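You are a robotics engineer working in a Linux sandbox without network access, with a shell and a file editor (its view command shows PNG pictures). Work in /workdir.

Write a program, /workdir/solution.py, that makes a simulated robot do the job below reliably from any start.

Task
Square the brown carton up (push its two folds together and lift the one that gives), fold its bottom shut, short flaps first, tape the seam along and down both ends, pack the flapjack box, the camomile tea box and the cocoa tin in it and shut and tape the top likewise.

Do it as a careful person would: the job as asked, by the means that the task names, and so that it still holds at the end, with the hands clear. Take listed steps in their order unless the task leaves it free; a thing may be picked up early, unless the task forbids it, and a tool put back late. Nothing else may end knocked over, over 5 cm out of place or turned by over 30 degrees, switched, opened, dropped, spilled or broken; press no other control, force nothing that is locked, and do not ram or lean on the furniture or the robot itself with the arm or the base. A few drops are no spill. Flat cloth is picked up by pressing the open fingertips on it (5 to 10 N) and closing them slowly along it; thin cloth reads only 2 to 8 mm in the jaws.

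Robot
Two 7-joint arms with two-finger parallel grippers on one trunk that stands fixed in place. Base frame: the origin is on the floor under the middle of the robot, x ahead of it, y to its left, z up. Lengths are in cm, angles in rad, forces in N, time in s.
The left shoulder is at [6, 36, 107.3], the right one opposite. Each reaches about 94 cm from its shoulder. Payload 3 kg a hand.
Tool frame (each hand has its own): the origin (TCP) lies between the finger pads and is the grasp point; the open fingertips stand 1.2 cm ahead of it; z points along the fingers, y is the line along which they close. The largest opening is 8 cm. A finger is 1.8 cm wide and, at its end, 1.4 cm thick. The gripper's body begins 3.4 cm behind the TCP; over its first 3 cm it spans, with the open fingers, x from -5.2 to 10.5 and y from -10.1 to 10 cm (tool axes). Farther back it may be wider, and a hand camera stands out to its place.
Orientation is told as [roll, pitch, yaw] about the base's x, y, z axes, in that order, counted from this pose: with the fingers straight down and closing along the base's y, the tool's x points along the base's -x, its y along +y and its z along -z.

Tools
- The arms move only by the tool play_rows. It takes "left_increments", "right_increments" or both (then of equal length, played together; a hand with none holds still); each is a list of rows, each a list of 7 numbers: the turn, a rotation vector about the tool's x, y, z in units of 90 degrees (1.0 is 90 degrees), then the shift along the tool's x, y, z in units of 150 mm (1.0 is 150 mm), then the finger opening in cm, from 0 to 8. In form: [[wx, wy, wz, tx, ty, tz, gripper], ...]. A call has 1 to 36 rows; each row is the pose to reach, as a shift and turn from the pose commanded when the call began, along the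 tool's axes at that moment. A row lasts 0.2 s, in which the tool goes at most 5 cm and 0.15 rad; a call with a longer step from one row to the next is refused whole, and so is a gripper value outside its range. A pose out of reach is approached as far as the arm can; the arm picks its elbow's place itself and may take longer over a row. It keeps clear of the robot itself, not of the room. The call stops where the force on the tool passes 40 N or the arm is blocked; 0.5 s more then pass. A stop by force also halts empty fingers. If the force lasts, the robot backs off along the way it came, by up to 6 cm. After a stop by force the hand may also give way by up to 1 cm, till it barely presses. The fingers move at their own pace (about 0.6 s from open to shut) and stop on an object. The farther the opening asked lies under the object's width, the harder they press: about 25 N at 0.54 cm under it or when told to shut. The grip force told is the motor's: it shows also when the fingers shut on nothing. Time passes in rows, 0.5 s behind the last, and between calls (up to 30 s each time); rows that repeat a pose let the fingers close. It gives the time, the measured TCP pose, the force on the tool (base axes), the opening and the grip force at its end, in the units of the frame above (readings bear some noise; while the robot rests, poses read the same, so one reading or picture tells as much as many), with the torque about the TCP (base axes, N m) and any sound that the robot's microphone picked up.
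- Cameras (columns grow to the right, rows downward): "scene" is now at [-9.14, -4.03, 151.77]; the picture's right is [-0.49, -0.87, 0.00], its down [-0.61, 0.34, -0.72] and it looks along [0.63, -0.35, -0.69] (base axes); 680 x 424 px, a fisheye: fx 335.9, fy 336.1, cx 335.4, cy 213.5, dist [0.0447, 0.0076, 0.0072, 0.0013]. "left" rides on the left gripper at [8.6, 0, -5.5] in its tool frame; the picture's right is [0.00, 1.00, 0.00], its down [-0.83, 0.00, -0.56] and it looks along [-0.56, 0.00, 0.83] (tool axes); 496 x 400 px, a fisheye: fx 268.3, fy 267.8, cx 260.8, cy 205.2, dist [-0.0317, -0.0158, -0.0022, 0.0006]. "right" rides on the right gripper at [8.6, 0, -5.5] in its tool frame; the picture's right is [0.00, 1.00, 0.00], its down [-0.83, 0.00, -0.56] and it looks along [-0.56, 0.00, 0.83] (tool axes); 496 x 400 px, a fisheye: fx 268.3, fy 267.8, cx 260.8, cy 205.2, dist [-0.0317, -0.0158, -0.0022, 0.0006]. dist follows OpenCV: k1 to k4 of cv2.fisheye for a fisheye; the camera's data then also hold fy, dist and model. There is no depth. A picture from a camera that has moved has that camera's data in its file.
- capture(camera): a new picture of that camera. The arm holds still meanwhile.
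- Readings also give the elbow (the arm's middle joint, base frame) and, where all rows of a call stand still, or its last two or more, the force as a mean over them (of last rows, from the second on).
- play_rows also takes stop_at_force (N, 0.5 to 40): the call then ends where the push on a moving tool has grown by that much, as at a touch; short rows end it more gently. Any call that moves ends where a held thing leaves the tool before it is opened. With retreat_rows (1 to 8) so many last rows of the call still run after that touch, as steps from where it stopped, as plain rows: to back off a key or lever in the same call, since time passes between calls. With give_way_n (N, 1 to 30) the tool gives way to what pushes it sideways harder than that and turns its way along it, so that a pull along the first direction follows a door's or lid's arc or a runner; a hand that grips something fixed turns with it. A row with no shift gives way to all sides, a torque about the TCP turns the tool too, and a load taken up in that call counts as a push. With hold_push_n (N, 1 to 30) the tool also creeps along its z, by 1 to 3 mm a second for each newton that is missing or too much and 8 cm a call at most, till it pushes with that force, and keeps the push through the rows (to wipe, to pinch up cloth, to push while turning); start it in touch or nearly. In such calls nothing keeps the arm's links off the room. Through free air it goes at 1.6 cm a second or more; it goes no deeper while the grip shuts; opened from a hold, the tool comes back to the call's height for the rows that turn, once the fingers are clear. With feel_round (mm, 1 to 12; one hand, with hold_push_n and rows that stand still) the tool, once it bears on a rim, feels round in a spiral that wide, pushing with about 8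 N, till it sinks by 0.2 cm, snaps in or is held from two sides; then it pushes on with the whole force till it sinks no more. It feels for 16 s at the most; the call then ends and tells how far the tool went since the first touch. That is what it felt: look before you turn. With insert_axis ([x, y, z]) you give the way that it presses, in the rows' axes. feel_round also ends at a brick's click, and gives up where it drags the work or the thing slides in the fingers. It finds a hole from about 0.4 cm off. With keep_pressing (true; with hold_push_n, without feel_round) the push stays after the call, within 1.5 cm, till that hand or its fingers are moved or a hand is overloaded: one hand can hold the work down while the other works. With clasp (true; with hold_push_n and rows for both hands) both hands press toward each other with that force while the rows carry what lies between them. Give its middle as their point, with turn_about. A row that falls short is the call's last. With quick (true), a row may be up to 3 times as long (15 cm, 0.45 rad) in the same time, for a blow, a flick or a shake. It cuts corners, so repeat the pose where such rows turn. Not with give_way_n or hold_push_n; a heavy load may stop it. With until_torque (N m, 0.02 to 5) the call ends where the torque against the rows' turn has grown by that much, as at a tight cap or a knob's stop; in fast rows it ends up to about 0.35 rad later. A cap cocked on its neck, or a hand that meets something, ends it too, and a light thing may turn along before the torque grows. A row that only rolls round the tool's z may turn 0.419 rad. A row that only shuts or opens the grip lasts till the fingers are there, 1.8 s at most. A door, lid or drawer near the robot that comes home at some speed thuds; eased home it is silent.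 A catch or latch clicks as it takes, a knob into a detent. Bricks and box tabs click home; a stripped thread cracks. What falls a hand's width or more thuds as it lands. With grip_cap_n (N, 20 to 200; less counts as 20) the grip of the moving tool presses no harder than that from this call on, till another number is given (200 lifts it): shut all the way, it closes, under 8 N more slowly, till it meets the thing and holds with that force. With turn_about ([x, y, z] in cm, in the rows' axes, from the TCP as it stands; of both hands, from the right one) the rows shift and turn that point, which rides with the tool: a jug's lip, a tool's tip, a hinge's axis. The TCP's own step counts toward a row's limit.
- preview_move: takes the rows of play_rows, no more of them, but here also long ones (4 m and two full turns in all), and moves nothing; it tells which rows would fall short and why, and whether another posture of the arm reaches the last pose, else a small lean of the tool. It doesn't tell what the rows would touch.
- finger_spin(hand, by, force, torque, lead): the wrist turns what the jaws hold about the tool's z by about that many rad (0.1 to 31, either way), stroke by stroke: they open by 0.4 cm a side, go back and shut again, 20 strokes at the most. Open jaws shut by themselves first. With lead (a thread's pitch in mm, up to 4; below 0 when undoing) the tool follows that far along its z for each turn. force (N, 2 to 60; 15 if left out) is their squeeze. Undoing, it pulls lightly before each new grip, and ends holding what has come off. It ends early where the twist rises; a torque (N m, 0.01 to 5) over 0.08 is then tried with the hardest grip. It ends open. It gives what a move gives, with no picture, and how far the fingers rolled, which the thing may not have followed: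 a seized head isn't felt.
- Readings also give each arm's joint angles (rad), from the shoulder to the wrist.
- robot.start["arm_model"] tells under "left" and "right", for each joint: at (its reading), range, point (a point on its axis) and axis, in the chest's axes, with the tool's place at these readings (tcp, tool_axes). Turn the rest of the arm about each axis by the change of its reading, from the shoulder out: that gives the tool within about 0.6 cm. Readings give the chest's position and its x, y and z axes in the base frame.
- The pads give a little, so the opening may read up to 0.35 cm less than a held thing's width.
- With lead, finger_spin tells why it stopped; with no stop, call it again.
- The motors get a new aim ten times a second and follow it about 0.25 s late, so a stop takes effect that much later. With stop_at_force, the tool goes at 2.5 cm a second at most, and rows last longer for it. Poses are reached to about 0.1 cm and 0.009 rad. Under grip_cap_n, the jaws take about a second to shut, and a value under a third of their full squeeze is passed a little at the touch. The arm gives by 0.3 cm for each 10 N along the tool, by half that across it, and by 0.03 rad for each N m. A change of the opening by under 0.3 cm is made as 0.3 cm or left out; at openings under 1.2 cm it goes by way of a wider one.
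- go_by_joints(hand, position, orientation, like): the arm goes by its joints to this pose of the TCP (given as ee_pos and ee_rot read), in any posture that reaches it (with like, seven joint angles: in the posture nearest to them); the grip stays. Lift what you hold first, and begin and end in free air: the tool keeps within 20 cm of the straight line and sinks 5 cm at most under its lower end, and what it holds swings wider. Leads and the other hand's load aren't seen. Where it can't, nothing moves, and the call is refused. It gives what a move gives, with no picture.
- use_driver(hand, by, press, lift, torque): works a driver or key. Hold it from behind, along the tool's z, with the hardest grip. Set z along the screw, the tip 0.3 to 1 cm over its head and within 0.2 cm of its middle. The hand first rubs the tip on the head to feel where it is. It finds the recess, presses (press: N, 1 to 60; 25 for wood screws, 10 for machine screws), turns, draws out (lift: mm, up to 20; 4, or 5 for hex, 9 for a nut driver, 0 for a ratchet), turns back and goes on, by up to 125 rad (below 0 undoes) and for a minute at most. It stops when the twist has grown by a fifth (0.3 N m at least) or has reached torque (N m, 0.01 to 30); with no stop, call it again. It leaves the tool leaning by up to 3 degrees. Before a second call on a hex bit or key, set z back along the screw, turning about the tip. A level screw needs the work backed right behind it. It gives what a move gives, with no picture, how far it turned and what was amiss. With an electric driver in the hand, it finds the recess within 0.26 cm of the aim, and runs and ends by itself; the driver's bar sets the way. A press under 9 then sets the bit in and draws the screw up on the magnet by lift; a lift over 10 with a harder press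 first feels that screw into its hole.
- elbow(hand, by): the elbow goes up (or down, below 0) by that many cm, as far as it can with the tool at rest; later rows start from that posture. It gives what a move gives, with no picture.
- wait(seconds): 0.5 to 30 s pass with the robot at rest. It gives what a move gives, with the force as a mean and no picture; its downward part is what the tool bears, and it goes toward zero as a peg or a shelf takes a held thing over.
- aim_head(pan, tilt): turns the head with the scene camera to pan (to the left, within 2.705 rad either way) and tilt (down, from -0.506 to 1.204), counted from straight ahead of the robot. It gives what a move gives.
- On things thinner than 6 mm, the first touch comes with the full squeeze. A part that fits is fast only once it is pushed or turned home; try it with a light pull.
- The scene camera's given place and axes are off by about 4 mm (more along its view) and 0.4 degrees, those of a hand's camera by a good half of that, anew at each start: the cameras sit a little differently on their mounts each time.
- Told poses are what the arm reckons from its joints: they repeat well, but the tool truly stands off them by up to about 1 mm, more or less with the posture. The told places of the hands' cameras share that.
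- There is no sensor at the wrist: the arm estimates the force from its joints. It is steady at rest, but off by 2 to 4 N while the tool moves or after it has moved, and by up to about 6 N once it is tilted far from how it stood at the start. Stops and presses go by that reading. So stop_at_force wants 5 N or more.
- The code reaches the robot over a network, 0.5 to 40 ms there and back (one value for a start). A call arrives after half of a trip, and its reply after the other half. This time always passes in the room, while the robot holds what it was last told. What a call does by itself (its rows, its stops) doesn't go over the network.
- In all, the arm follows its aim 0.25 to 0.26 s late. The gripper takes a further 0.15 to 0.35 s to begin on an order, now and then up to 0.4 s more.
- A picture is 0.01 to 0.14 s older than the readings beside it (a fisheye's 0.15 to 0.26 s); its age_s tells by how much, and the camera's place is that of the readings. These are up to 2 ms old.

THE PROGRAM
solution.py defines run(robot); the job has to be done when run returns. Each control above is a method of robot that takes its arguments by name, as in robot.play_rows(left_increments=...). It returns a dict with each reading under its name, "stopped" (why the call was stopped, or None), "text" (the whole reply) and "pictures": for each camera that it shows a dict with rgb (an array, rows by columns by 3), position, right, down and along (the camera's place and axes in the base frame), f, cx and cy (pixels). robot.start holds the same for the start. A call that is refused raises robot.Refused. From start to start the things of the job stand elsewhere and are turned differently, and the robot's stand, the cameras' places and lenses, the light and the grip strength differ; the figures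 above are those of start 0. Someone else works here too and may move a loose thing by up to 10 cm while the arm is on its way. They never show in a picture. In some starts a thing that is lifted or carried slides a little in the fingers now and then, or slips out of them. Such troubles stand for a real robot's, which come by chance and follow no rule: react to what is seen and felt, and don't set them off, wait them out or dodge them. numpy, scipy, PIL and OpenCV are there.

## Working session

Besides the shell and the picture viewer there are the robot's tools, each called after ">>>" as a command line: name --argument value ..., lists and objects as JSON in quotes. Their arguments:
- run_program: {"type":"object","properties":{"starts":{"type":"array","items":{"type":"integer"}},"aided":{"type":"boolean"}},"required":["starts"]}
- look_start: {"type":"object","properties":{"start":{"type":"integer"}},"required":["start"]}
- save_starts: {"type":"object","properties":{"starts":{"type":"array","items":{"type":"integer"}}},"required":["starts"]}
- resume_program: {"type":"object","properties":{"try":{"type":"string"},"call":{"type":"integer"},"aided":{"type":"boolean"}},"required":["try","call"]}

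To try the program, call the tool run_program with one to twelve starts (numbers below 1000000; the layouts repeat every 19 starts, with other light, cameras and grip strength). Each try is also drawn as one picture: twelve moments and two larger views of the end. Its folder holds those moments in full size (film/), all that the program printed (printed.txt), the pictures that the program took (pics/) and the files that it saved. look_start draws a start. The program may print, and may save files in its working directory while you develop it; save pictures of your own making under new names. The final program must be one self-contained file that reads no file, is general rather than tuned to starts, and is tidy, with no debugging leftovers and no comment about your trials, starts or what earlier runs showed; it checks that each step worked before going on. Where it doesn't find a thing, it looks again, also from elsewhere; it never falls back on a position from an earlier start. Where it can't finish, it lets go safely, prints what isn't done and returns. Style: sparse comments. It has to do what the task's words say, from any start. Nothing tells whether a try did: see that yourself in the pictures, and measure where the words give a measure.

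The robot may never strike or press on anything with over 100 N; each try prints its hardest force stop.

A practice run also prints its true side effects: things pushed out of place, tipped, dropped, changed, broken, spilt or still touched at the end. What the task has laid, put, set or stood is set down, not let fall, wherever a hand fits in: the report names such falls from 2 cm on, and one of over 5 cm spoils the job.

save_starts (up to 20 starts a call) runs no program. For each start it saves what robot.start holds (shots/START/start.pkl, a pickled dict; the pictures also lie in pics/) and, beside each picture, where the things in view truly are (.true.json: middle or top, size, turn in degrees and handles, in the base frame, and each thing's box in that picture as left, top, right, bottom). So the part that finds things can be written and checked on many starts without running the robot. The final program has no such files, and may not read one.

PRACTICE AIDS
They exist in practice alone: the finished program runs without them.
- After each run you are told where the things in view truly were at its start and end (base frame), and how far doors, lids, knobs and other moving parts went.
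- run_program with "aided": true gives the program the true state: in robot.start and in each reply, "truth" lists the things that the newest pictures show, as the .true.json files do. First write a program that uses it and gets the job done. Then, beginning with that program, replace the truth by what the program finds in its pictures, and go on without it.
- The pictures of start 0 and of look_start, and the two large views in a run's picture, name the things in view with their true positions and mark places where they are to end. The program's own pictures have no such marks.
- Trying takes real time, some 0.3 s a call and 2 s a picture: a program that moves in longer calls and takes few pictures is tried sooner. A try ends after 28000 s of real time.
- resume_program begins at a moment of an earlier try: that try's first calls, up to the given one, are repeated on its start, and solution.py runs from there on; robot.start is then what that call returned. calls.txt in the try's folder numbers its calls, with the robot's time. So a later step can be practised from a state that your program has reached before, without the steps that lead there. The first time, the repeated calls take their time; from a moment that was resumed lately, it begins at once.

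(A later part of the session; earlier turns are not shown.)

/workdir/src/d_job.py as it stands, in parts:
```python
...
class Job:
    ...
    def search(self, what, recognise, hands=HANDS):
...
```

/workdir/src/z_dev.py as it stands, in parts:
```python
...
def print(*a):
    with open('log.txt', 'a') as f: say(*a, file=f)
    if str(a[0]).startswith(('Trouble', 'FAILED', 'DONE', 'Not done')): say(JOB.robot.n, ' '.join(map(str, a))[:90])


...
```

```bash
cd /workdir && cat src/z_dev.py && cat dev/x_drop3.py && ls runs | tail -30 && cat mk.py
```

```text
import pickle, os, sys, time, traceback
np.set_printoptions(precision=1, suppress=True)
say = print


def print(*a):
    with open('log.txt', 'a') as f: say(*a, file=f)
    if str(a[0]).startswith(('Trouble', 'FAILED', 'DONE', 'Not done')): say(JOB.robot.n, ' '.join(map(str, a))[:90])


def facts(views):
    T = {}
    for v in views:
        v = v if isinstance(v, dict) else v.picture
        T.update({t['name'].replace('brown carton ', ''): t for t in v.get('truth', [])})
    return T


class TrueEyes:
    def table_edges(self, views):
        p = views[0] if isinstance(views[0], dict) else views[0].picture
        def prof(P):
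            d = P - p['position']; x, y, z = d @ p['right'], d @ p['down'], d @ p['along']
            r = np.hypot(x, y); t = np.arctan2(r, z); k = p['dist']
            s = t * (1 + k[0]*t**2 + k[1]*t**4 + k[2]*t**6 + k[3]*t**8) / r
            g = cv2.remap(p['rgb'], (p['f']*x*s+p['cx']).astype('f4'), (p['fy']*y*s+p['cy']).astype('f4'), 1).astype(float).mean(2)
            return np.log(np.median(g, 1))
        xs = np.arange(43, 58, .2); ys = np.arange(28, 60, .2)
        g = prof(np.stack(np.broadcast_arrays(xs[:, None], np.arange(-10, 28, .5)[None], 74.), -1)); f = xs[2:-2][np.argmax(g[4:]-g[:-4])]
        g = prof(np.stack(np.broadcast_arrays(np.arange(57, 85, .5)[None], ys[:, None], 74.), -1)); l = ys[2:-2][np.argmax((g[:-4]-g[4:]) > 0.15)+1]
        return f, l

    def flat_carton(self, views):
        c = TrueEyes.carton(self, views, None, [LYING])
        return c

    def carton(self, views, guess, stances, spread=1):
        T = facts(views)
        if TRUTH and 'brown carton' not in T: T = {**facts([JOB.arms.picture('scene')]), **T}
        c = T.get('brown carton')
        if not c: return None
        skew = next((T[k]['now'] if 'back' not in k else 180 - T[k]['now'] for k in ('left wall', 'right wall', 'back wall') if k in T), 87)
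        p = V(*c['centre'][:2], TABLE)
        if c['tilt'] < 30: return Carton(LYING, p, c['yaw'], skew)
        up = c['centre'][2] < 83
        a = toward(c['yaw']); n = toward(c['yaw'] + (-90 if up else 90))
        M = p + a * 7.5 * cs(skew)[0] + n * 7.67
        end = 'top' if up else 'bottom'
        names = dict(right='front', left='back', near='right' if up else 'left', far='left' if up else 'right')
        flaps = {k: T.get(f'{v} {end} flap', {}).get('now', 90) for k, v in names.items()}
        return Carton(UPRIGHT if up else BOTTOM_UP, M, wrap(c['yaw'] + 180 * up), skew, flaps)

    def gun(self, view):
        g = facts([view]).get('red tape gun')
        if not g: return None
        u = toward(g['yaw']); v = toward(g['yaw'] + 90); c = V(*g['centre'][:2], TABLE)
        over = (V(*g['handles'][0]) - c) @ v > 0
        return Gun(c - 4.2 * u + (1.5 if over else -1.5) * v, g['yaw'], 90 if 45 < g['tilt'] < 135 else 180 * int(over))

    def item(self, view, name, guess=None):
        t = facts([view]).get(name)
        if not t: return None
        L, W, H = SIZES[name]
        if 45 < t['tilt'] < 135: W, H = H, W
        return Block(V(*t['centre'][:2], TABLE), t['yaw'], (L, W, H), name)


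class Counting:
    def __init__(self, robot, n):
        self.r, self.n, self.Refused, self.start, self.stage = robot, n, robot.Refused, robot.start, ''
    def __getattr__(self, name):
        def call(**kw):
            self.n += 1
            out = getattr(self.r, name)(**kw)
            if name == 'capture':
                pic = out['pictures'][kw['camera']]; pic['truth'] = out.get('truth', [])
                pic['camera'], pic['call'], pic['stage'] = kw['camera'], self.n, self.stage
                pic['reply'] = {k: v for k, v in JOB.arms.reply.items() if k.startswith(('left_', 'right_'))}
                pic['guess'] = repr(JOB.carton)
                pickle.dump({**pic, 'rgb': cv2.imencode('.png', pic['rgb'])[1]}, open('%03d_%s.pkl' % (self.n, kw['camera']), 'wb'))
            elif 'out of reach' in out['text']:
                print('  SHORT', self.n, [l[:6] + l[22:] for l in out['text'].split('\n') if 'out of reach' in l])
            if name == 'play_rows' and TRACE[0] <= self.n <= TRACE[1]:
                self.n += 1; c = TrueEyes.carton(None, [self.r.capture(camera='scene')], None, None)
                print('   T', self.n, [f.name + ':%d' % f.lineno for f in traceback.extract_stack() if f.name not in ('move', 'play', 'both', 'call', 'travel')][-1], brief(c), V(*out['left_contact_force']), V(*out['right_contact_force']))
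            if name != 'capture' and out['stopped'] and 'as was asked' not in out['stopped']: print('  STOP', self.n, out['stopped'][:110])
            return out
        return call


def brief(x):
    if isinstance(x, Carton): return '%s (%.1f,%.1f) %.1f sk%.0f %s' % (x.stance, *x.place[:2], x.yaw, x.skew, ' '.join('%s%.0f' % (k[0], v) for k, v in x.flaps.items()) + ' TAPED' * x.taped)
    if isinstance(x, Gun): return '(%.1f,%.1f) %.1f %s' % (*x.place[:2], x.yaw, 'TILT %d' % x.tilt if x.tilt else '')
    if isinstance(x, Block): return '%s (%.1f,%.1f) %.0f h%.1f' % (x.name[:4], *x.place[:2], x.yaw, x.size[2])
    return str(np.round(x, 1) if isinstance(x, tuple) else x)


SCORE, _best = [0], best


def best(fits):
    out = _best(fits); SCORE[0] = out[0]
    return out


def logged(name):
    f = getattr(Eyes, name)
    def g(self, *a, **k):
        t0 = time.process_time(); out = f(self, *a, **k); extra = ''
        first = a[0] if isinstance(a[0], list) else [a[0]]
        if facts(first) and not TRUTH and hasattr(TrueEyes, name): extra = ' | true ' + brief(getattr(TrueEyes, name)(self, *a, **k))
        print(' ', JOB.robot.n, name, '%.2f' % SCORE[0], brief(out) if out is None or not isinstance(out, (int, np.integer)) else out, extra, '%.0fs' % (time.process_time() - t0) if time.process_time() - t0 > 3 else '')
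        return out
    setattr(Eyes, name, g)


def note(self, way, top, s):
    A = self.arms; m = A.measured('right'); q = m.p + m.R @ rot(Y, -GUN_PITCH) @ ROLLER - top; F = A.force('right')
    T = rot(Y, GUN_PITCH) @ m.R.T @ V(*A.reply['right_torque'])
    snd = ' '.join(l for l in A.reply['text'].split('\n') if 'heard' in l)
    print('    %.1f,%.1f,%d d%.2f,%.2f F%.0f,%.0f T%.2f w%.2f L%.0f %s' % (*way, q @ s - way[0], q[2] - way[1], F @ s, F[2], T[2], A.width('right'), A.force('left')[2], 'r' * snd.count('rip') + 'S' * snd.count('snap')))


def run(robot):
    global JOB
    for n in ('table_edges', 'flat_carton', 'carton', 'gun', 'item', 'untaped', 'packed', 'gun_sits_well'):
        if hasattr(Eyes, n): logged(n)
    move = Arms.move
    def mv(A, *a, **k):
        out = move(A, *a, **k); f = sys._getframe(1)
        if f.f_code.co_name == 'roll': note(JOB, f.f_locals['ways'][-1], f.f_back.f_locals['top'], f.f_back.f_locals['s'])
        if f.f_code.co_name == 'touch' and f.f_back.f_code.co_name == 'set_down' and out:
            print('    set down %.2f off' % (A.measured(a[0]).p[2] - f.f_back.f_locals['goal'].p[2]), k['stop_at_force'], A.force(a[0]))
        if f.f_code.co_name == 'feel':
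            print('    feel %.2f gives %.2f' % ((roller_at(A.aim['right']) - f.f_locals['top']) @ f.f_locals['axis'], (A.measured('right').p - A.aim['right'].p) @ f.f_locals['axis']))
        return out
    Arms.move = mv
    recover = Job.recover
    def rec(job, trouble, *a):
        print('  at', job.robot.n, type(trouble).__name__, [f.name + ':%d' % f.lineno for f in traceback.extract_tb(trouble.__traceback__)][:8], job.arms.force('left'), job.arms.force('right'), job.arms.width('left'), job.arms.width('right'), job.arms.aim['left'].p, job.arms.aim['right'].p)
        job.robot.capture(camera='scene'); recover(job, trouble, *a)
    Job.recover = rec
    grip = Arms.grip
    def gr(A, hand, *a, **k):
        try: grip(A, hand, *a, **k)
        finally: print('    grip', hand, A.width(hand), A.reply[hand + '_grip_force'])
    Arms.grip = gr
    JOB = job = Job(Counting(robot, RESUME['call'] if RESUME else 0))
    first = 0
    if RESUME:
        first = RESUME['stage']
        for k, v in eval(RESUME['state'], {**globals(), 'array': np.array, 'np': np, 'float32': np.float32}).items(): setattr(job, k, v)
        for h in HANDS: job.arms.aim[h].gap = job.arms.width(h) if job.arms.width(h) < 7.7 else 8.0
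    for i, (name, step) in enumerate(job.steps()):
        if i < first or i > LAST: continue
        job.robot.stage = name
        with np.printoptions(precision=3):
            state = repr({k: v for k, v in vars(job).items() if k not in ('robot', 'arms', 'eyes', 'views', 'lookouts', 'unload')})
        open('stages.txt', 'a').write(repr(dict(stage=i, call=job.robot.n, state=state)) + '\n')
        print('==', i, name, job.robot.n)
        if not job.attempt(step):
            print('FAILED', name); return
    print('DONE', job.robot.n)

_play = Arms.play; DROPS = {}
def play(A, ways, step=4.0, turn=0.14, **o):
    key = (JOB.robot.stage[-3:], traceback.extract_stack()[-3].name, len(ways.get('right', ())))
    if A.held['right'] and key in DROPS:
        share = DROPS.pop(key)
        P = A.path('right', ways['right'], step, turn); n = max(1, int(len(P) * share)); A.held['right'] = 0
        _play(A, {'right': P[:n] + [P[n - 1].opened(6.0), P[n - 1], P[n - 1]]}, step * 1.01, turn * 1.01)
        g = facts([A.picture('scene')]).get('red tape gun', {})
        print('DROP', JOB.robot.n, key, '%.2f' % share, *[g.get(q) for q in ('centre', 'yaw', 'tilt')])
        raise Trouble('drop')
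    return _play(A, ways, step, turn, **o)
Arms.play = play
_steps = Job.steps
def steps(self):
    rng = np.random.default_rng(int(self.robot.start['left_ee_pos'][0] * 100 + self.robot.start['pictures']['left']['f'] * 1000))
    if not DROPS:
        for stage in ('tom', 'top'):
            DROPS[(stage, 'fetch_gun', 2 if rng.random() < .7 else 1)] = rng.uniform(.2, 1)
            DROPS[(stage, 'lay_gun_down', 3 if rng.random() < .6 else 2)] = rng.uniform(.2, 1)
    return _steps(self)
Job.steps = steps
086_start52
086_start68
086_start71
086_start74
087_start26
087_start52
087_start68
087_start71
088_start71
089_start71
090_start79
090_start80
090_start81
090_start82
090_start83
090_start84
090_start85
090_start86
090_start87
090_start88
090_start89
090_start90
091_start91
091_start92
091_start93
091_start94
091_start95
091_start96
091_start97
091_start98
import sys, argparse
p=argparse.ArgumentParser(); p.add_argument('--truth',action='store_true'); p.add_argument('--resume',nargs=2); p.add_argument('--last',type=int,default=99); p.add_argument('--tries',type=int,default=3); p.add_argument('--final',action='store_true'); p.add_argument('--extra'); p.add_argument('--trace',nargs=2,type=int,default=[0,0])
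a=p.parse_args(); R=lambda f: open('/workdir/src/'+f).read()
s=R('a_base.py')+R('b_things.py')+R('c_truth.py' if a.truth else 'c_see.py')+R('d_job.py')
if a.final: s+=R('e_run.py')
else:
    res=None
    if a.resume:
        res=[r for r in map(eval,open(f'/workdir/runs/{a.resume[0]}/stages.txt')) if r['stage']==int(a.resume[1])][0]; print('resume at call',res['call'])
    s+=f'TRACE, TRUTH, RESUME, LAST, TRIES = {a.trace}, {a.truth}, {res!r}, {a.last}, {a.tries}\n'+R('z_dev.py')
    if a.extra: s+=open(a.extra).read()
open('/workdir/solution.py','w').write(s); compile(s,'solution.py','exec')
```

```bash
cd /workdir && ls runs/091_start94 runs/091_start94/pics | head -40; grep -n "" runs/091_start94/log.txt | sed -n 1,10p; grep -n -E "^\s*(1[12][0-9]|13[0-5]) " runs/091_start94/log.txt | cut -c1-260
```

```text
runs/091_start94:
004_left.pkl
005_right.pkl
009_left.pkl
020_left.pkl
031_left.pkl
042_right.pkl
049_right.pkl
073_left.pkl
074_right.pkl
086_left.pkl
087_right.pkl
090_left.pkl
091_right.pkl
101_left.pkl
102_right.pkl
109_left.pkl
110_right.pkl
119_left.pkl
120_right.pkl
130_scene.pkl
136_left.pkl
137_right.pkl
147_left.pkl
148_right.pkl
170_right.pkl
175_right.pkl
186_right.pkl
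193_right.pkl
236_left.pkl
237_right.pkl
240_left.pkl
241_right.pkl
254_left.pkl
255_right.pkl
261_left.pkl
262_right.pkl
265_left.pkl
266_right.pkl
270_left.pkl
1:== 0 look round 0
2:  5 table_edges 0.00 [47.4 44.6]  | true [47.4 44.6] 
3:  5 flat_carton 1.27 lying (64.4,-25.0) -67.2 sk2   | true lying (64.1,-24.8) -67.0 sk2  
4:  5 gun 1.25 (71.7,-60.8) 17.8   | true (70.8,-60.8) 17.0  
5:  5 item 0.64 coco (69.2,4.3) 0 h5.6  | true coco (69.7,4.4) -72 h5.6 
6:  5 item 0.83 flap (66.8,19.2) 30 h4.2  | true flap (66.6,19.4) 26 h4.2 
7:  5 item 0.91 camo (82.0,7.8) 42 h4.8  | true camo (82.1,7.9) -139 h4.8 
8:== 1 clear the table 5
9:  9 item 0.80 flap (66.6,19.4) 27 h4.2  | true flap (66.6,19.4) 26 h4.2 
10:    grip left 4.6 16.9
28:  110 carton 1.09 bottom up (62.5,-2.9) -32.2 sk90 r3 l2 f93 n2  | true bottom up (62.5,-3.1) -30.0 sk87 r-0 l-1 n0 f94 4s
29:  120 carton 1.13 bottom up (63.4,-2.5) -28.9 sk90 r2 l2 f56 n90  | true bottom up (63.7,-2.8) -27.0 sk87 r-1 l-1 n90 f55 4s
```

```bash
cd /workdir && sed -n 20,50p runs/091_start94/log.txt | cut -c1-260; sed -n 118,136p runs/091_start94/calls.txt | cut -c1-220; echo; grep -n -B6 -A6 STOP runs/091_start96/log.txt | cut -c1-260 | head -40; cat dev/v.py
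```

```text
  49 flat_carton 1.28 lying (65.9,-10.9) -92.8 sk2   | true lying (65.5,-10.7) -93.0 sk2  
  74 carton 1.09 lying (66.6,-9.6) -89.0 sk88   | true lying (66.7,-9.7) -88.0 sk87  5s
    grip right 0.31 42.0
  87 carton 1.14 bottom up (66.1,-9.6) -89.8 sk84 r2 l3 f63 n4  | true bottom up (66.3,-10.0) -90.0 sk87 r0 l-1 n0 f62 5s
== 3 shut and tape the bottom 87
  91 carton 1.14 bottom up (66.1,-9.5) -90.0 sk85 r0 l2 f63 n4  | true bottom up (66.3,-10.0) -90.0 sk87 r0 l-1 n0 f62 3s
    grip right 0.3 42.4
  102 carton 1.10 bottom up (62.4,-2.8) -30.2 sk88 r2 l2 f63 n4  | true bottom up (62.6,-3.3) -28.0 sk86 r-0 l-2 n0 f62 4s
  110 carton 1.09 bottom up (62.5,-2.9) -32.2 sk90 r3 l2 f93 n2  | true bottom up (62.5,-3.1) -30.0 sk87 r-0 l-1 n0 f94 4s
  120 carton 1.13 bottom up (63.4,-2.5) -28.9 sk90 r2 l2 f56 n90  | true bottom up (63.7,-2.8) -27.0 sk87 r-1 l-1 n90 f55 4s
  STOP 129 stopped in row 4 (right hand): the force on the tool passed its limit at 50 N (the readings are from after the
  at 129 Trouble ['attempt:1702', '<lambda>:1711', 'seal:1535', 'hold_shut:1514', 'fold_long_flaps:1264', 'mv:1848', 'move:207', 'play:1893'] [-0.4  0.2  1.1] [-2.6  0.4 16.2] 7.96 0.64 [ 66.   10.2 106.2] [ 69.   -8.6 101.4]
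Trouble: stopped in row 4 (right hand): the force on the tool passed its limit at 50 N (the readings are from after the stop); the commanded pose is now the measured one
  137 carton 1.05 bottom up (66.9,1.0) -28.4 sk90 r6 l0 f56 n92  | true bottom up (67.1,0.9) -26.0 sk87 r3 l-1 n88 f55 4s
    grip right 0.3 42.6
  148 carton 1.06 bottom up (62.2,-3.1) -30.2 sk90 r9 l2 f56 n88  | true bottom up (62.4,-3.3) -28.0 sk87 r3 l-1 n87 f55 4s
  170 carton 1.20 bottom up (63.8,-2.3) -36.1 sk87 r93 l93 f93 n75  | true bottom up (64.0,-3.3) -35.0 sk88 r90 l90 n90 f90 
  175 gun 1.21 (71.8,-60.5) 16.7   | true (70.8,-60.8) 17.0  
    grip right 2.19 42.6
  186 gun 1.11 (66.2,-43.8) -100.0   | true (66.5,-43.2) -100.0  
    grip right 2.19 42.2
  193 gun_sits_well 1.11 True  
    14.0,-5.0,-70 d-0.08,-0.01 F3,-0 T0.53 w2.19 L20 
    feel 12.57 gives 0.33
    12.6,-5.0,-70 d0.32,0.07 F11,-1 T0.34 w2.19 L30 
    12.6,-3.5,-74 d0.31,0.03 F10,-2 T0.21 w2.19 L30 r
    12.6,-2.0,-78 d0.31,-0.03 F11,-2 T0.35 w2.19 L30 
    12.6,-0.1,-82 d0.15,0.40 F9,2 T1.00 w2.19 L29 r
    11.7,1.1,0 d-0.05,0.19 F3,-0 T0.93 w2.19 L29 
    10.4,2.0,2 d-0.00,0.09 F4,1 T0.88 w2.19 L29 
    feel 0.31 gives 0.35
118 270.4 s wait
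119 270.4 s capture
120 270.5 s capture
121 276.9 s play_rows
122 278.6 s play_rows
123 280.1 s play_rows
124 282.6 s play_rows
125 284.0 s play_rows
126 287.5 s play_rows
127 290.5 s play_rows
128 292.6 s play_rows
129 293.8 s play_rows
130 293.8 s capture
131 296.8 s play_rows
132 298.2 s play_rows
133 298.9 s play_rows
134 301.2 s play_rows
135 302.3 s wait
136 302.3 s capture

11-    set down -0.07 off 6 [-1.6  0.4  1.2]
12-  20 item 0.76 flap (71.7,6.2) 152 h4.2  | true flap (71.8,6.3) 152 h4.2 
13-    grip left 4.6 17.0
14-    set down -0.06 off 6 [-1.   0.3  1.1]
15-  31 item 1.08 camo (86.4,13.5) 28 h4.8  | true camo (86.4,13.6) -152 h4.8 
16-    grip left 5.08 20.3
17:  STOP 35 stopped in row 5 (left hand): the held thing left the tool; the commanded pose is now the measured one
18-  at 35 Trouble ['clear_table:1020', 'park:988', 'set_aside:1006', 'play:1893', 'play:186', 'check_holds:204'] [-1.2  0.3  2.6] [-1.1  0.9 -0.3] 3.05 8.0 [81.8 14.8 84.4] [ 56.  -42.  107.9]
19-Trouble: a thing slipped out of the left hand
20-  42 item 0.93 camo (84.3,12.6) 28 h4.8  | true camo (84.7,12.8) -152 h4.8 
21-  45 item 0.95 camo (84.5,13.1) 28 h4.8  | true camo (84.7,12.8) -152 h4.8 
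22-    grip left 5.08 20.3
23-    set down -0.05 off 6 [0.5 0.1 2.6]
--
32-    grip right 0.3 42.5
33-  115 carton 1.23 bottom up (61.8,-3.0) -29.4 sk86 r3 l-2 f51 n4  | true bottom up (62.3,-3.1) -28.0 sk84 r-0 l-4 n0 f49 4s
34-  123 carton 1.23 bottom up (62.1,-2.5) -34.1 sk90 r2 l0 f93 n4  | true bottom up (62.6,-2.7) -33.0 sk87 r-0 l-1 n0 f94 4s
35-  133 carton 1.25 bottom up (62.2,-1.9) -33.0 sk90 r0 l2 f56 n92  | true bottom up (62.5,-2.0) -31.0 sk87 r-1 l-1 n90 f53 4s
36-    grip right 0.3 42.0
37-  144 carton 1.24 bottom up (62.2,-3.3) -29.8 sk89 r0 l2 f56 n88  | true bottom up (62.4,-3.4) -28.0 sk87 r0 l-1 n84 f53 4s
38:  STOP 153 stopped in row 5 (right hand): the force on the tool passed its limit at 45 N (the readings are from after the
39-  at 153 Trouble ['attempt:1702', '<lambda>:1711', 'seal:1535', 'hold_shut:1514', 'fold_long_flaps:1264', 'mv:1848', 'move:207', 'play:1893'] [0.7 0.6 0.4] [ 0.6  0.3 12.8] 7.95 0.97 [ 64.9   9.3 106.2] [ 67.6  -9.  100.8]
40-Trouble: stopped in row 5 (right hand): the force on the tool passed its limit at 45 N (the readings are from after the stop); the commanded pose is now the measured one
41-  161 carton 1.13 bottom up (65.1,-0.4) -26.6 sk89 r10 l-2 f68 n88  | true bottom up (65.5,-0.5) -26.0 sk87 r10 l-1 n97 f62 3s
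42-    grip right 0.3 41.9
43-  172 carton 1.17 bottom up (61.9,-3.4) -28.6 sk91 r12 l0 f63 n93  | true bottom up (62.3,-3.5) -28.0 sk87 r9 l-1 n97 f58 3s
44-  194 carton 1.17 bottom up (63.1,-3.4) -35.2 sk89 r93 l93 f92 n78  | true bottom up (63.7,-3.8) -34.0 sk88 r90 l90 n90 f90 
45-  199 gun 1.17 (79.0,-61.0) 28.7   | true (78.9,-61.2) 28.0  
46-    grip right 2.2 42.3
47-  210 gun 1.11 (66.1,-44.0) -99.3   | true (66.3,-43.9) -100.0  
48-    grip right 2.2 42.2
49:  STOP 215 stopped in row 14 (right hand): the held thing left the tool; the commanded pose is now the measured one
50-  at 215 Trouble ['fetch_gun:1439', 'mv:1848', 'move:207', 'play:1893', 'play:186', 'check_holds:204'] [-1.5  1.1  6.4] [ 0.2 -0.1 -1.5] 2.5 0.0 [55.2  0.1 94.5] [ 76.5 -29.8 105.2]
51-Trouble: a thing slipped out of the right hand
52-  224 carton 1.09 bottom up (63.4,-3.0) -32.0 sk88 r93 l93 f93 n75  | true bottom up (63.9,-3.5) -32.0 sk87 r90 l90 n90 f90 
53-  227 gun 1.19 (74.8,-17.9) -174.2   | true (75.5,-18.0) -175.0  
54-  230 gun 1.17 (74.8,-17.9) -174.2   | true (75.5,-18.0) -175.0  
55-  241 gun 1.18 (74.9,-18.6) -176.4   | true (75.3,-18.6) -177.0  
--
214-  1323 carton 1.15 upright (61.3,-3.1) -31.3 sk86 r-4 l-9 f0 n4  | true upright (61.7,-3.3) -31.0 sk87 r-7 l-7 n1 f-0 
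import sys, glob, pickle, os, cv2, numpy as np
from PIL import Image, ImageDraw
def loadp(f):
    p=pickle.load(open(f,'rb'))
    if 'rgb' in p: p['rgb']=cv2.imdecode(p['rgb'],1)
    else:
        d=os.path.dirname(f); A=sorted(glob.glob(d+'/*.pkl')); B=[b for b in sorted(glob.glob(d+'/pics/*.png')) if not os.path.basename(b).startswith('000')]
        p['rgb']=np.array(Image.open(B[A.index(f)]).convert('RGB'))
    return p
def find(run,n): return glob.glob(f'/workdir/runs/{run}*/{int(n):03d}_*.pkl')[0]
def tile(ims,cols,sc=1.0,out='/tmp/a.png',labels=None):
    ims=[Image.fromarray(i).resize((int(i.shape[1]*sc),int(i.shape[0]*sc)),Image.LANCZOS) for i in ims]
    w=max(i.width for i in ims); h=max(i.height for i in ims)
    M=Image.new('RGB',(w*cols,h*((len(ims)+cols-1)//cols)))
    for k,im in enumerate(ims):
        if labels: ImageDraw.Draw(im).text((3,3),labels[k],fill=(255,255,0))
        M.paste(im,((k%cols)*w,(k//cols)*h))
    M.save(out)
if __name__=='__main__':
    if os.path.exists('/tmp/a.png'): os.remove('/tmp/a.png')
    ims=[];L=[]
    for a in sys.argv[3:]:
        if ':' in a: run,a=a.split(':')
        if a[0]=='f': im=np.array(Image.open(glob.glob(f'/workdir/runs/{run}*/film/{int(a[1:]):02d}_*')[0]).convert('RGB')); im=cv2.resize(im,(496,im.shape[0]*496//im.shape[1]),interpolation=cv2.INTER_AREA)
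        else:
            p=loadp(find(run,a)); im=p['rgb'][24:,100:596] if p['camera']=='scene' else p['rgb'][::-1,::-1]
        ims.append(np.ascontiguousarray(im)); L.append(run+':'+a)
    tile(ims,int(sys.argv[1]),float(sys.argv[2]),labels=L)
```

```bash
cd /workdir && cat runs/091_start94/stages.txt | sed -n 4p; sed -n 108,120p runs/091_start94/calls.txt; sed -n 4p runs/091_start96/stages.txt; sed -n 138,156p runs/091_start96/calls.txt; python dev/v.py 3 1.0 091_start94:119 120 130 091_start96:143 144 154
```

```text
{'stage': 3, 'call': 87, 'state': "{'items': {'cocoa tin': Block(place=array([56., 33., 74.]), yaw=90, size=(5.4, 5.4, 5.6), name='cocoa tin'), 'flapjack box': Block(place=array([65.5, 33. , 74. ]), yaw=90, size=(13.0, 4.6, 4.2), name='flapjack box'), 'camomile tea box': Block(place=array([75., 33., 74.]), yaw=90, size=(11.0, 5.2, 4.8), name='camomile tea box')}, 'inside': {}, 'tints': {'left': array([ 0.045,  0.   , -0.06 ], dtype=float32), 'right': array([ 0.047,  0.   , -0.05 ], dtype=float32)}, 'front': np.float64(47.40000000000008), 'left_edge': np.float64(44.59999999999994), 'carton': Carton(stance='bottom up', place=array([66.14, -9.57, 74.  ]), yaw=np.float64(-89.75), skew=np.float64(84.0), flaps={'right': np.float64(1.5), 'left': np.float64(3.0), 'far': np.float64(63.0), 'near': np.float64(4.5)}, taped=False), 'gun': Gun(place=array([ 71.7 , -60.75,  74.  ]), yaw=np.float64(17.849999999999994), tilt=0, rise=0), 'gun_home': None, 'work': array([62., -3., 74.])}"}
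108 239.5 s wait
109 239.5 s capture
110 239.6 s capture
111 247.2 s play_rows
112 249.8 s play_rows
113 255.8 s play_rows
114 258.3 s play_rows
115 262.3 s play_rows
116 265.4 s play_rows
117 269.4 s play_rows
118 270.4 s wait
119 270.4 s capture
120 270.5 s capture
{'stage': 3, 'call': 100, 'state': "{'items': {'cocoa tin': Block(place=array([56., 33., 74.]), yaw=90, size=(5.4, 5.4, 5.6), name='cocoa tin'), 'flapjack box': Block(place=array([75., 33., 74.]), yaw=90, size=(13.0, 4.6, 4.2), name='flapjack box'), 'camomile tea box': Block(place=array([65.5, 33. , 74. ]), yaw=90, size=(11.0, 5.2, 4.8), name='camomile tea box')}, 'inside': {}, 'tints': {'left': array([ 0.005,  0.   , -0.021], dtype=float32), 'right': array([ 0.011,  0.   , -0.018], dtype=float32)}, 'front': np.float64(47.40000000000008), 'left_edge': np.float64(44.39999999999994), 'carton': Carton(stance='bottom up', place=array([66.09, -9.52, 74.  ]), yaw=np.float64(-89.15), skew=np.float64(84.0), flaps={'right': np.float64(0.0), 'left': np.float64(1.5), 'far': np.float64(51.0), 'near': np.float64(7.5)}, taped=False), 'gun': Gun(place=array([ 78.96, -60.65,  74.  ]), yaw=np.float64(29.400000000000006), tilt=0, rise=0), 'gun_home': None, 'work': array([62., -3., 74.])}"}
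138 309.4 s play_rows
139 310.6 s play_rows
140 311.5 s play_rows
141 316.0 s play_rows
142 317.1 s wait
143 317.1 s capture
144 317.2 s capture
145 323.3 s play_rows
146 325.1 s play_rows
147 326.7 s play_rows
148 329.1 s play_rows
149 330.5 s play_rows
150 334.0 s play_rows
151 335.7 s play_rows
152 338.2 s play_rows
153 339.6 s play_rows
154 339.7 s capture
155 342.9 s play_rows
156 344.4 s play_rows
```

View /tmp/a.png

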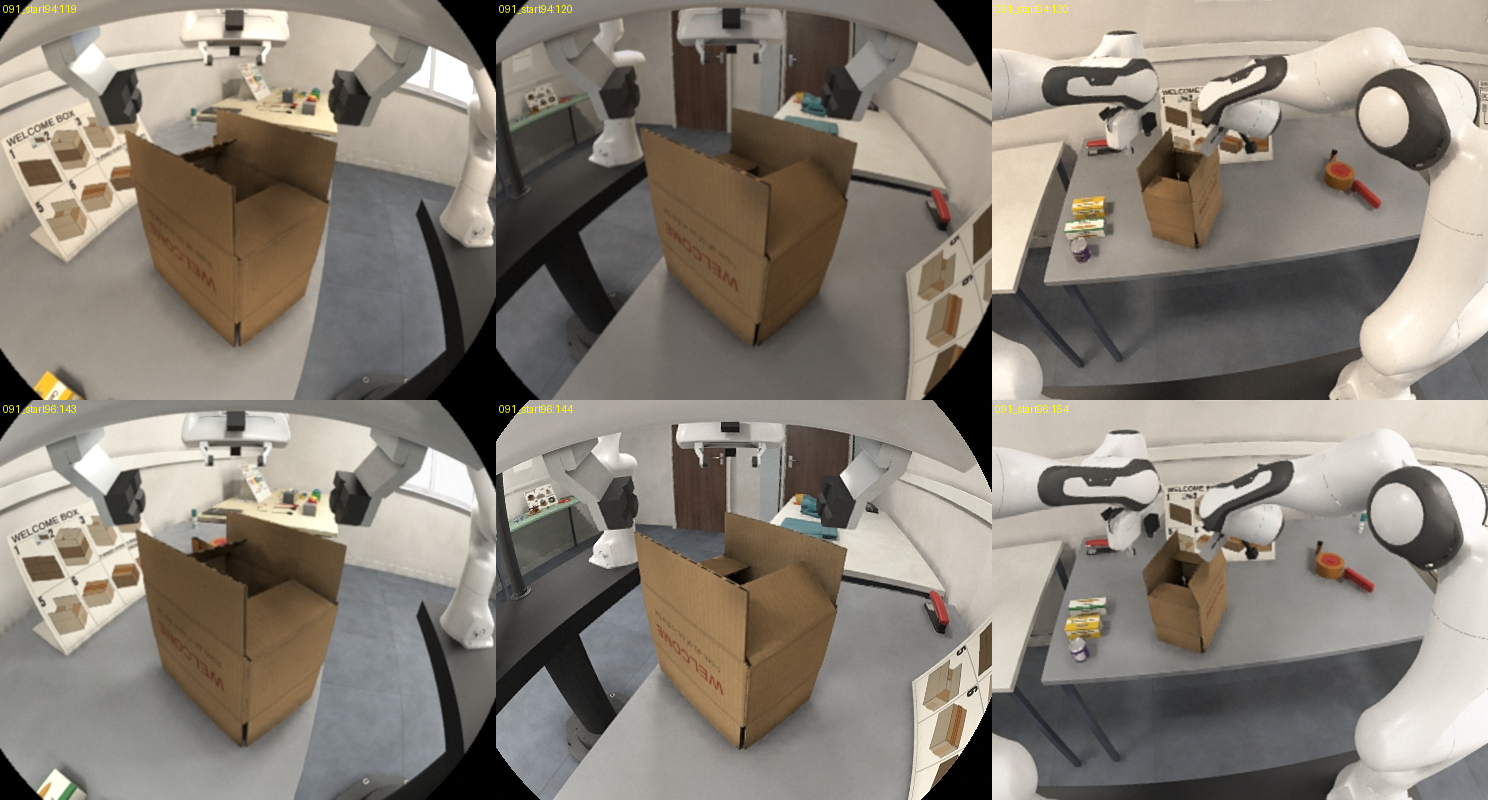

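```bash
cd /workdir && cat > dev/st_short.py <<'E'
import glob,re,sys
for f in sorted(glob.glob('runs/0[789]*/log.txt')):
    if f[5:8] not in sys.argv[1:]: continue
    L=open(f).read().split('\n'); last=None; out=[]
    for l in L:
        m=re.search(r'(\d+) carton \S+ (bottom up|upright) \((\S+),(\S+)\) (\S+) sk\d+ r(\S+) l(\S+) f(\S+) n(\S+).*true \S+( up)? \((\S+),(\S+)\) (\S+) sk\d+ r(\S+) l(\S+) n(\S+) f(\S+)',l)
        if 'STOP' in l and 'force' in l and last: out.append('STOP')
        if m:
            g=m.groups()
            if last and float(g[5])>60 and float(last[5])<30 or (last and out[-1:]==['STOP']):
                ds=(float(last[10])-float(last[2]))*.88-(float(last[11])-float(last[3]))*.47
                out.append('%s f%s/%s n%s/%s ds%.1f |'%(last[1][0],last[7],last[16],last[8],last[15],ds))
            last=g
    print(f[5:16],*out)
E
python dev/st_short.py 076 085 090 091
```

```text
076_start50 b f60/55 n75/71 ds-0.1 | u f62/55 n60/56 ds-0.0 |
076_start52 b f56/55 n78/77 ds0.0 | u f60/58 n58/57 ds0.0 |
076_start53 STOP b f57/54 n88/85 ds0.3 |
076_start65 STOP b f57/54 n88/96 ds0.1 | u f58/55 n60/56 ds0.2 |
076_start66 b f58/55 n76/73 ds-0.4 |
076_start67 b f60/55 n76/74 ds-0.1 | u f63/56 n60/55 ds-0.0 | STOP u f92/90 n82/90 ds-0.5 | STOP u f88/90 n84/90 ds-0.1 | STOP u f92/90 n90/90 ds-0.4 | STOP u f92/90 n92/90 ds-0.4 | STOP u f92/90 n90/90 ds-0.4 |
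076_start68 b f54/55 n87/87 ds-0.2 | u f58/56 n56/55 ds-0.2 | STOP STOP
076_start69 b f57/55 n74/71 ds-0.2 | u f62/56 n60/55 ds-0.3 |
076_start70 b f57/56 n92/89 ds-0.0 | u f58/56 n60/58 ds-0.0 |
076_start71 b f63/56 n76/72 ds0.0 | STOP u f4/90 n6/90 ds0.1 | STOP u f4/90 n2/90 ds-0.0 |
076_start72 b f58/55 n90/84 ds0.1 | u f62/56 n62/57 ds0.1 |
076_start73 b f63/55 n76/71 ds-0.2 | STOP u f4/90 n0/90 ds-0.4 | STOP u f3/90 n2/90 ds-0.5 | STOP
085_start53 b f58/56 n74/72 ds0.2 | u f58/56 n60/57 ds0.2 |
085_start66 b f56/53 n74/73 ds-0.5 | u f60/56 n57/54 ds-0.5 |
085_start67 b f63/58 n74/72 ds-0.3 | u f62/56 n60/56 ds-0.2 |
085_start68 b f54/56 n74/74 ds-0.1 | u f58/56 n56/57 ds-0.2 |
085_start70 b f56/54 n93/93 ds-0.1 | u f58/56 n62/58 ds-0.0 |
085_start71 b f58/54 n74/69 ds-0.1 | u f62/56 n60/56 ds-0.2 |
085_start73 b f63/55 n92/87 ds-0.1 | u f62/57 n62/56 ds0.1 |
085_start74 b f54/54 n70/70 ds-0.5 | u f54/56 n60/57 ds-0.0 | STOP u f92/90 n87/90 ds0.0 |
085_start75 b f56/55 n93/94 ds0.2 | u f58/55 n57/56 ds0.1 |
085_start76 b f58/56 n93/93 ds0.1 | u f60/56 n60/59 ds0.1 |
085_start77 b f57/54 n75/73 ds0.1 | u f60/56 n62/56 ds0.1 |
085_start78 b f56/54 n74/71 ds-0.1 | u f58/56 n60/55 ds0.0 |
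090_start79 b f60/56 n88/84 ds0.0 | u f60/55 n60/56 ds0.0 |
090_start80 b f58/55 n88/85 ds-0.1 | u f62/56 n60/55 ds-0.1 |
090_start81 b f57/54 n75/72 ds-0.3 | u f63/56 n60/55 ds-0.3 |
090_start82 b f57/55 n74/72 ds-0.1 | u f60/57 n58/56 ds0.0 |
090_start83 b f63/54 n88/84 ds0.0 | u f60/56 n60/56 ds0.0 |
090_start84 b f58/54 n92/86 ds-0.1 | u f62/56 n63/56 ds-0.0 |
090_start85 b f54/55 n70/71 ds-0.1 | u f56/57 n58/55 ds-0.2 |
090_start86 b f58/55 n93/91 ds0.1 | u f58/55 n58/57 ds0.1 |
090_start87 b f54/55 n69/71 ds0.1 | u f60/56 n57/57 ds0.0 |
090_start88 b f57/55 n88/84 ds0.1 | u f58/56 n60/58 ds0.0 |
090_start89 b f58/56 n76/72 ds0.2 | u f62/56 n63/57 ds0.3 |
090_start90 b f56/54 n74/74 ds0.1 | u f60/56 n57/56 ds0.0 |
091_start91 b f58/55 n88/84 ds-0.2 | u f62/56 n60/58 ds-0.2 |
091_start92 b f57/55 n70/71 ds-0.1 | u f58/55 n56/55 ds-0.1 |
091_start93 b f57/55 n92/89 ds-0.0 | u f58/55 n57/57 ds0.0 |
091_start94 STOP b f56/55 n90/90 ds0.4 | b f56/55 n88/87 ds0.3 | u f90/88 n87/86 ds0.3 |
091_start95 b f57/56 n75/73 ds-0.0 | u f58/55 n63/59 ds-0.1 |
091_start96 STOP b f56/53 n88/84 ds0.2 | b f63/58 n93/97 ds0.4 | u f58/55 n60/56 ds0.3 |
091_start97 b f56/56 n88/85 ds0.1 | u f57/55 n60/56 ds0.0 |
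091_start98 b f58/55 n72/71 ds0.1 | u f62/56 n57/56 ds0.0 |
```

```bash
cd /workdir && sed -n 52,140p runs/091_start96/log.txt | cut -c1-150 | awk 'NR<22 || NR>70'; sed -n 225,245p runs/091_start96/calls.txt; python dev/v.py 3 1.0 091_start96:216 227 230 241 f5 f6
```

```text
  224 carton 1.09 bottom up (63.4,-3.0) -32.0 sk88 r93 l93 f93 n75  | true bottom up (63.9,-3.5) -32.0 sk87 r90 l90 n90 f90 
  227 gun 1.19 (74.8,-17.9) -174.2   | true (75.5,-18.0) -175.0  
  230 gun 1.17 (74.8,-17.9) -174.2   | true (75.5,-18.0) -175.0  
  241 gun 1.18 (74.9,-18.6) -176.4   | true (75.3,-18.6) -177.0  
  252 gun 1.18 (74.9,-18.6) -176.2   | true (75.3,-18.6) -177.0  
  263 gun 1.18 (74.9,-18.6) -176.2   | true (75.3,-18.6) -177.0  
  274 gun 1.18 (74.9,-18.6) -176.4   | true (75.4,-18.6) -177.0  
  285 gun 1.19 (74.9,-18.6) -176.2   | true (75.4,-18.6) -177.0  
  296 gun 1.18 (75.0,-18.6) -176.4   | true (75.4,-18.6) -177.0  
  307 gun 1.18 (75.0,-18.6) -176.2   | true (75.4,-18.5) -177.0  
  318 gun 1.20 (75.1,-18.6) -176.2   | true (75.5,-18.5) -177.0  
  329 gun 1.19 (75.0,-18.6) -176.2   | true (75.5,-18.5) -177.0  
  340 gun 1.20 (75.1,-18.6) -176.2   | true (75.6,-18.5) -177.0  
  351 gun 1.20 (75.1,-18.6) -176.4   | true (75.6,-18.5) -177.0  
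  362 gun 1.19 (75.2,-18.6) -176.4   | true (75.6,-18.5) -177.0  
  373 gun 1.21 (75.2,-18.6) -176.4   | true (75.7,-18.5) -177.0  
  at 379 Trouble ['fetch_gun:1436', 'take_gun:1404', 'bring_gun:1401'] [ 1.1  1.1 25.9] [-1.9  0.3 -0.2] 2.5 0.0 [55.3  0.2 93.3] [ 71.5 -40.1  89.7]
Trouble: the tape gun does not come to its place
  387 carton 1.09 bottom up (63.5,-3.0) -31.9 sk89 r93 l93 f93 n74  | true bottom up (64.0,-3.5) -32.0 sk87 r90 l90 n90 f90 
  392 gun 1.19 (75.2,-18.5) -176.2   | true (75.7,-18.5) -177.0  
  403 gun 1.17 (75.3,-18.5) -176.7   | true (75.8,-18.4) -177.0  
  878 gun 1.20 (76.4,-18.3) -176.0   | true (76.8,-18.1) -176.0  
  889 gun 1.18 (76.5,-18.3) -176.5   | true (76.9,-18.1) -176.0  
  900 gun 1.16 (76.5,-18.2) -175.5   | true (77.0,-18.1) -176.0  
  911 gun 1.20 (76.6,-18.2) -176.3   | true (77.0,-18.1) -176.0  
  922 gun 1.17 (76.6,-18.2) -175.5   | true (77.1,-18.1) -176.0  
  933 gun 1.18 (76.6,-18.2) -175.1   | true (77.1,-18.1) -176.0  
  944 gun 1.16 (76.7,-18.2) -175.6   | true (77.2,-18.1) -176.0  
  955 gun 1.18 (76.7,-18.1) -174.6   | true (77.2,-18.1) -176.0  
  966 gun 1.17 (76.8,-18.2) -175.3   | true (77.2,-18.1) -176.0  
  977 gun 1.18 (76.8,-18.1) -175.1   | true (77.3,-18.1) -176.0  
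  988 gun 1.17 (76.9,-18.1) -175.3   | true (77.3,-18.1) -176.0  
  999 gun 1.19 (76.9,-18.1) -174.8   | true (77.4,-18.1) -176.0  
  1010 gun 1.19 (77.0,-18.1) -174.6   | true (77.4,-18.0) -176.0  
  1021 gun 1.17 (77.0,-18.2) -175.6   | true (77.5,-18.0) -176.0  
  at 1027 Trouble ['fetch_gun:1436', 'take_gun:1404', 'bring_gun:1401'] [ 0.6  1.7 26.9] [-4.6 -0.5  0.4] 2.5 0.0 [55.3  0.2 93.3] [ 72.  -39.3  89.9]
Trouble: the tape gun does not come to its place
  at 1032 Trouble ['attempt:1702', '<lambda>:1711', 'seal:1536', 'fetch_gun:1447'] [-0.2  2.1 27.7] [-4.  -0.7  0.1] 2.5 1.5 [55.3  0.2 93.3] [ 72.3 -
Trouble: the tape gun cannot be held
  1040 carton 1.13 bottom up (63.2,-2.8) -32.2 sk88 r56 l56 f93 n92  | true bottom up (63.6,-2.9) -31.0 sk87 r53 l53 n89 f89 3s
225 484.5 s play_rows
226 485.6 s wait
227 485.6 s capture
228 487.2 s play_rows
229 488.3 s wait
230 488.3 s capture
231 491.8 s play_rows
232 494.0 s play_rows
233 496.0 s play_rows
234 497.3 s play_rows
235 501.8 s play_rows
236 503.0 s play_rows
237 505.3 s play_rows
238 507.8 s go_by_joints
239 508.9 s play_rows
240 509.9 s wait
241 509.9 s capture
242 513.0 s play_rows
243 515.3 s play_rows
244 517.1 s play_rows
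245 518.5 s play_rows
```

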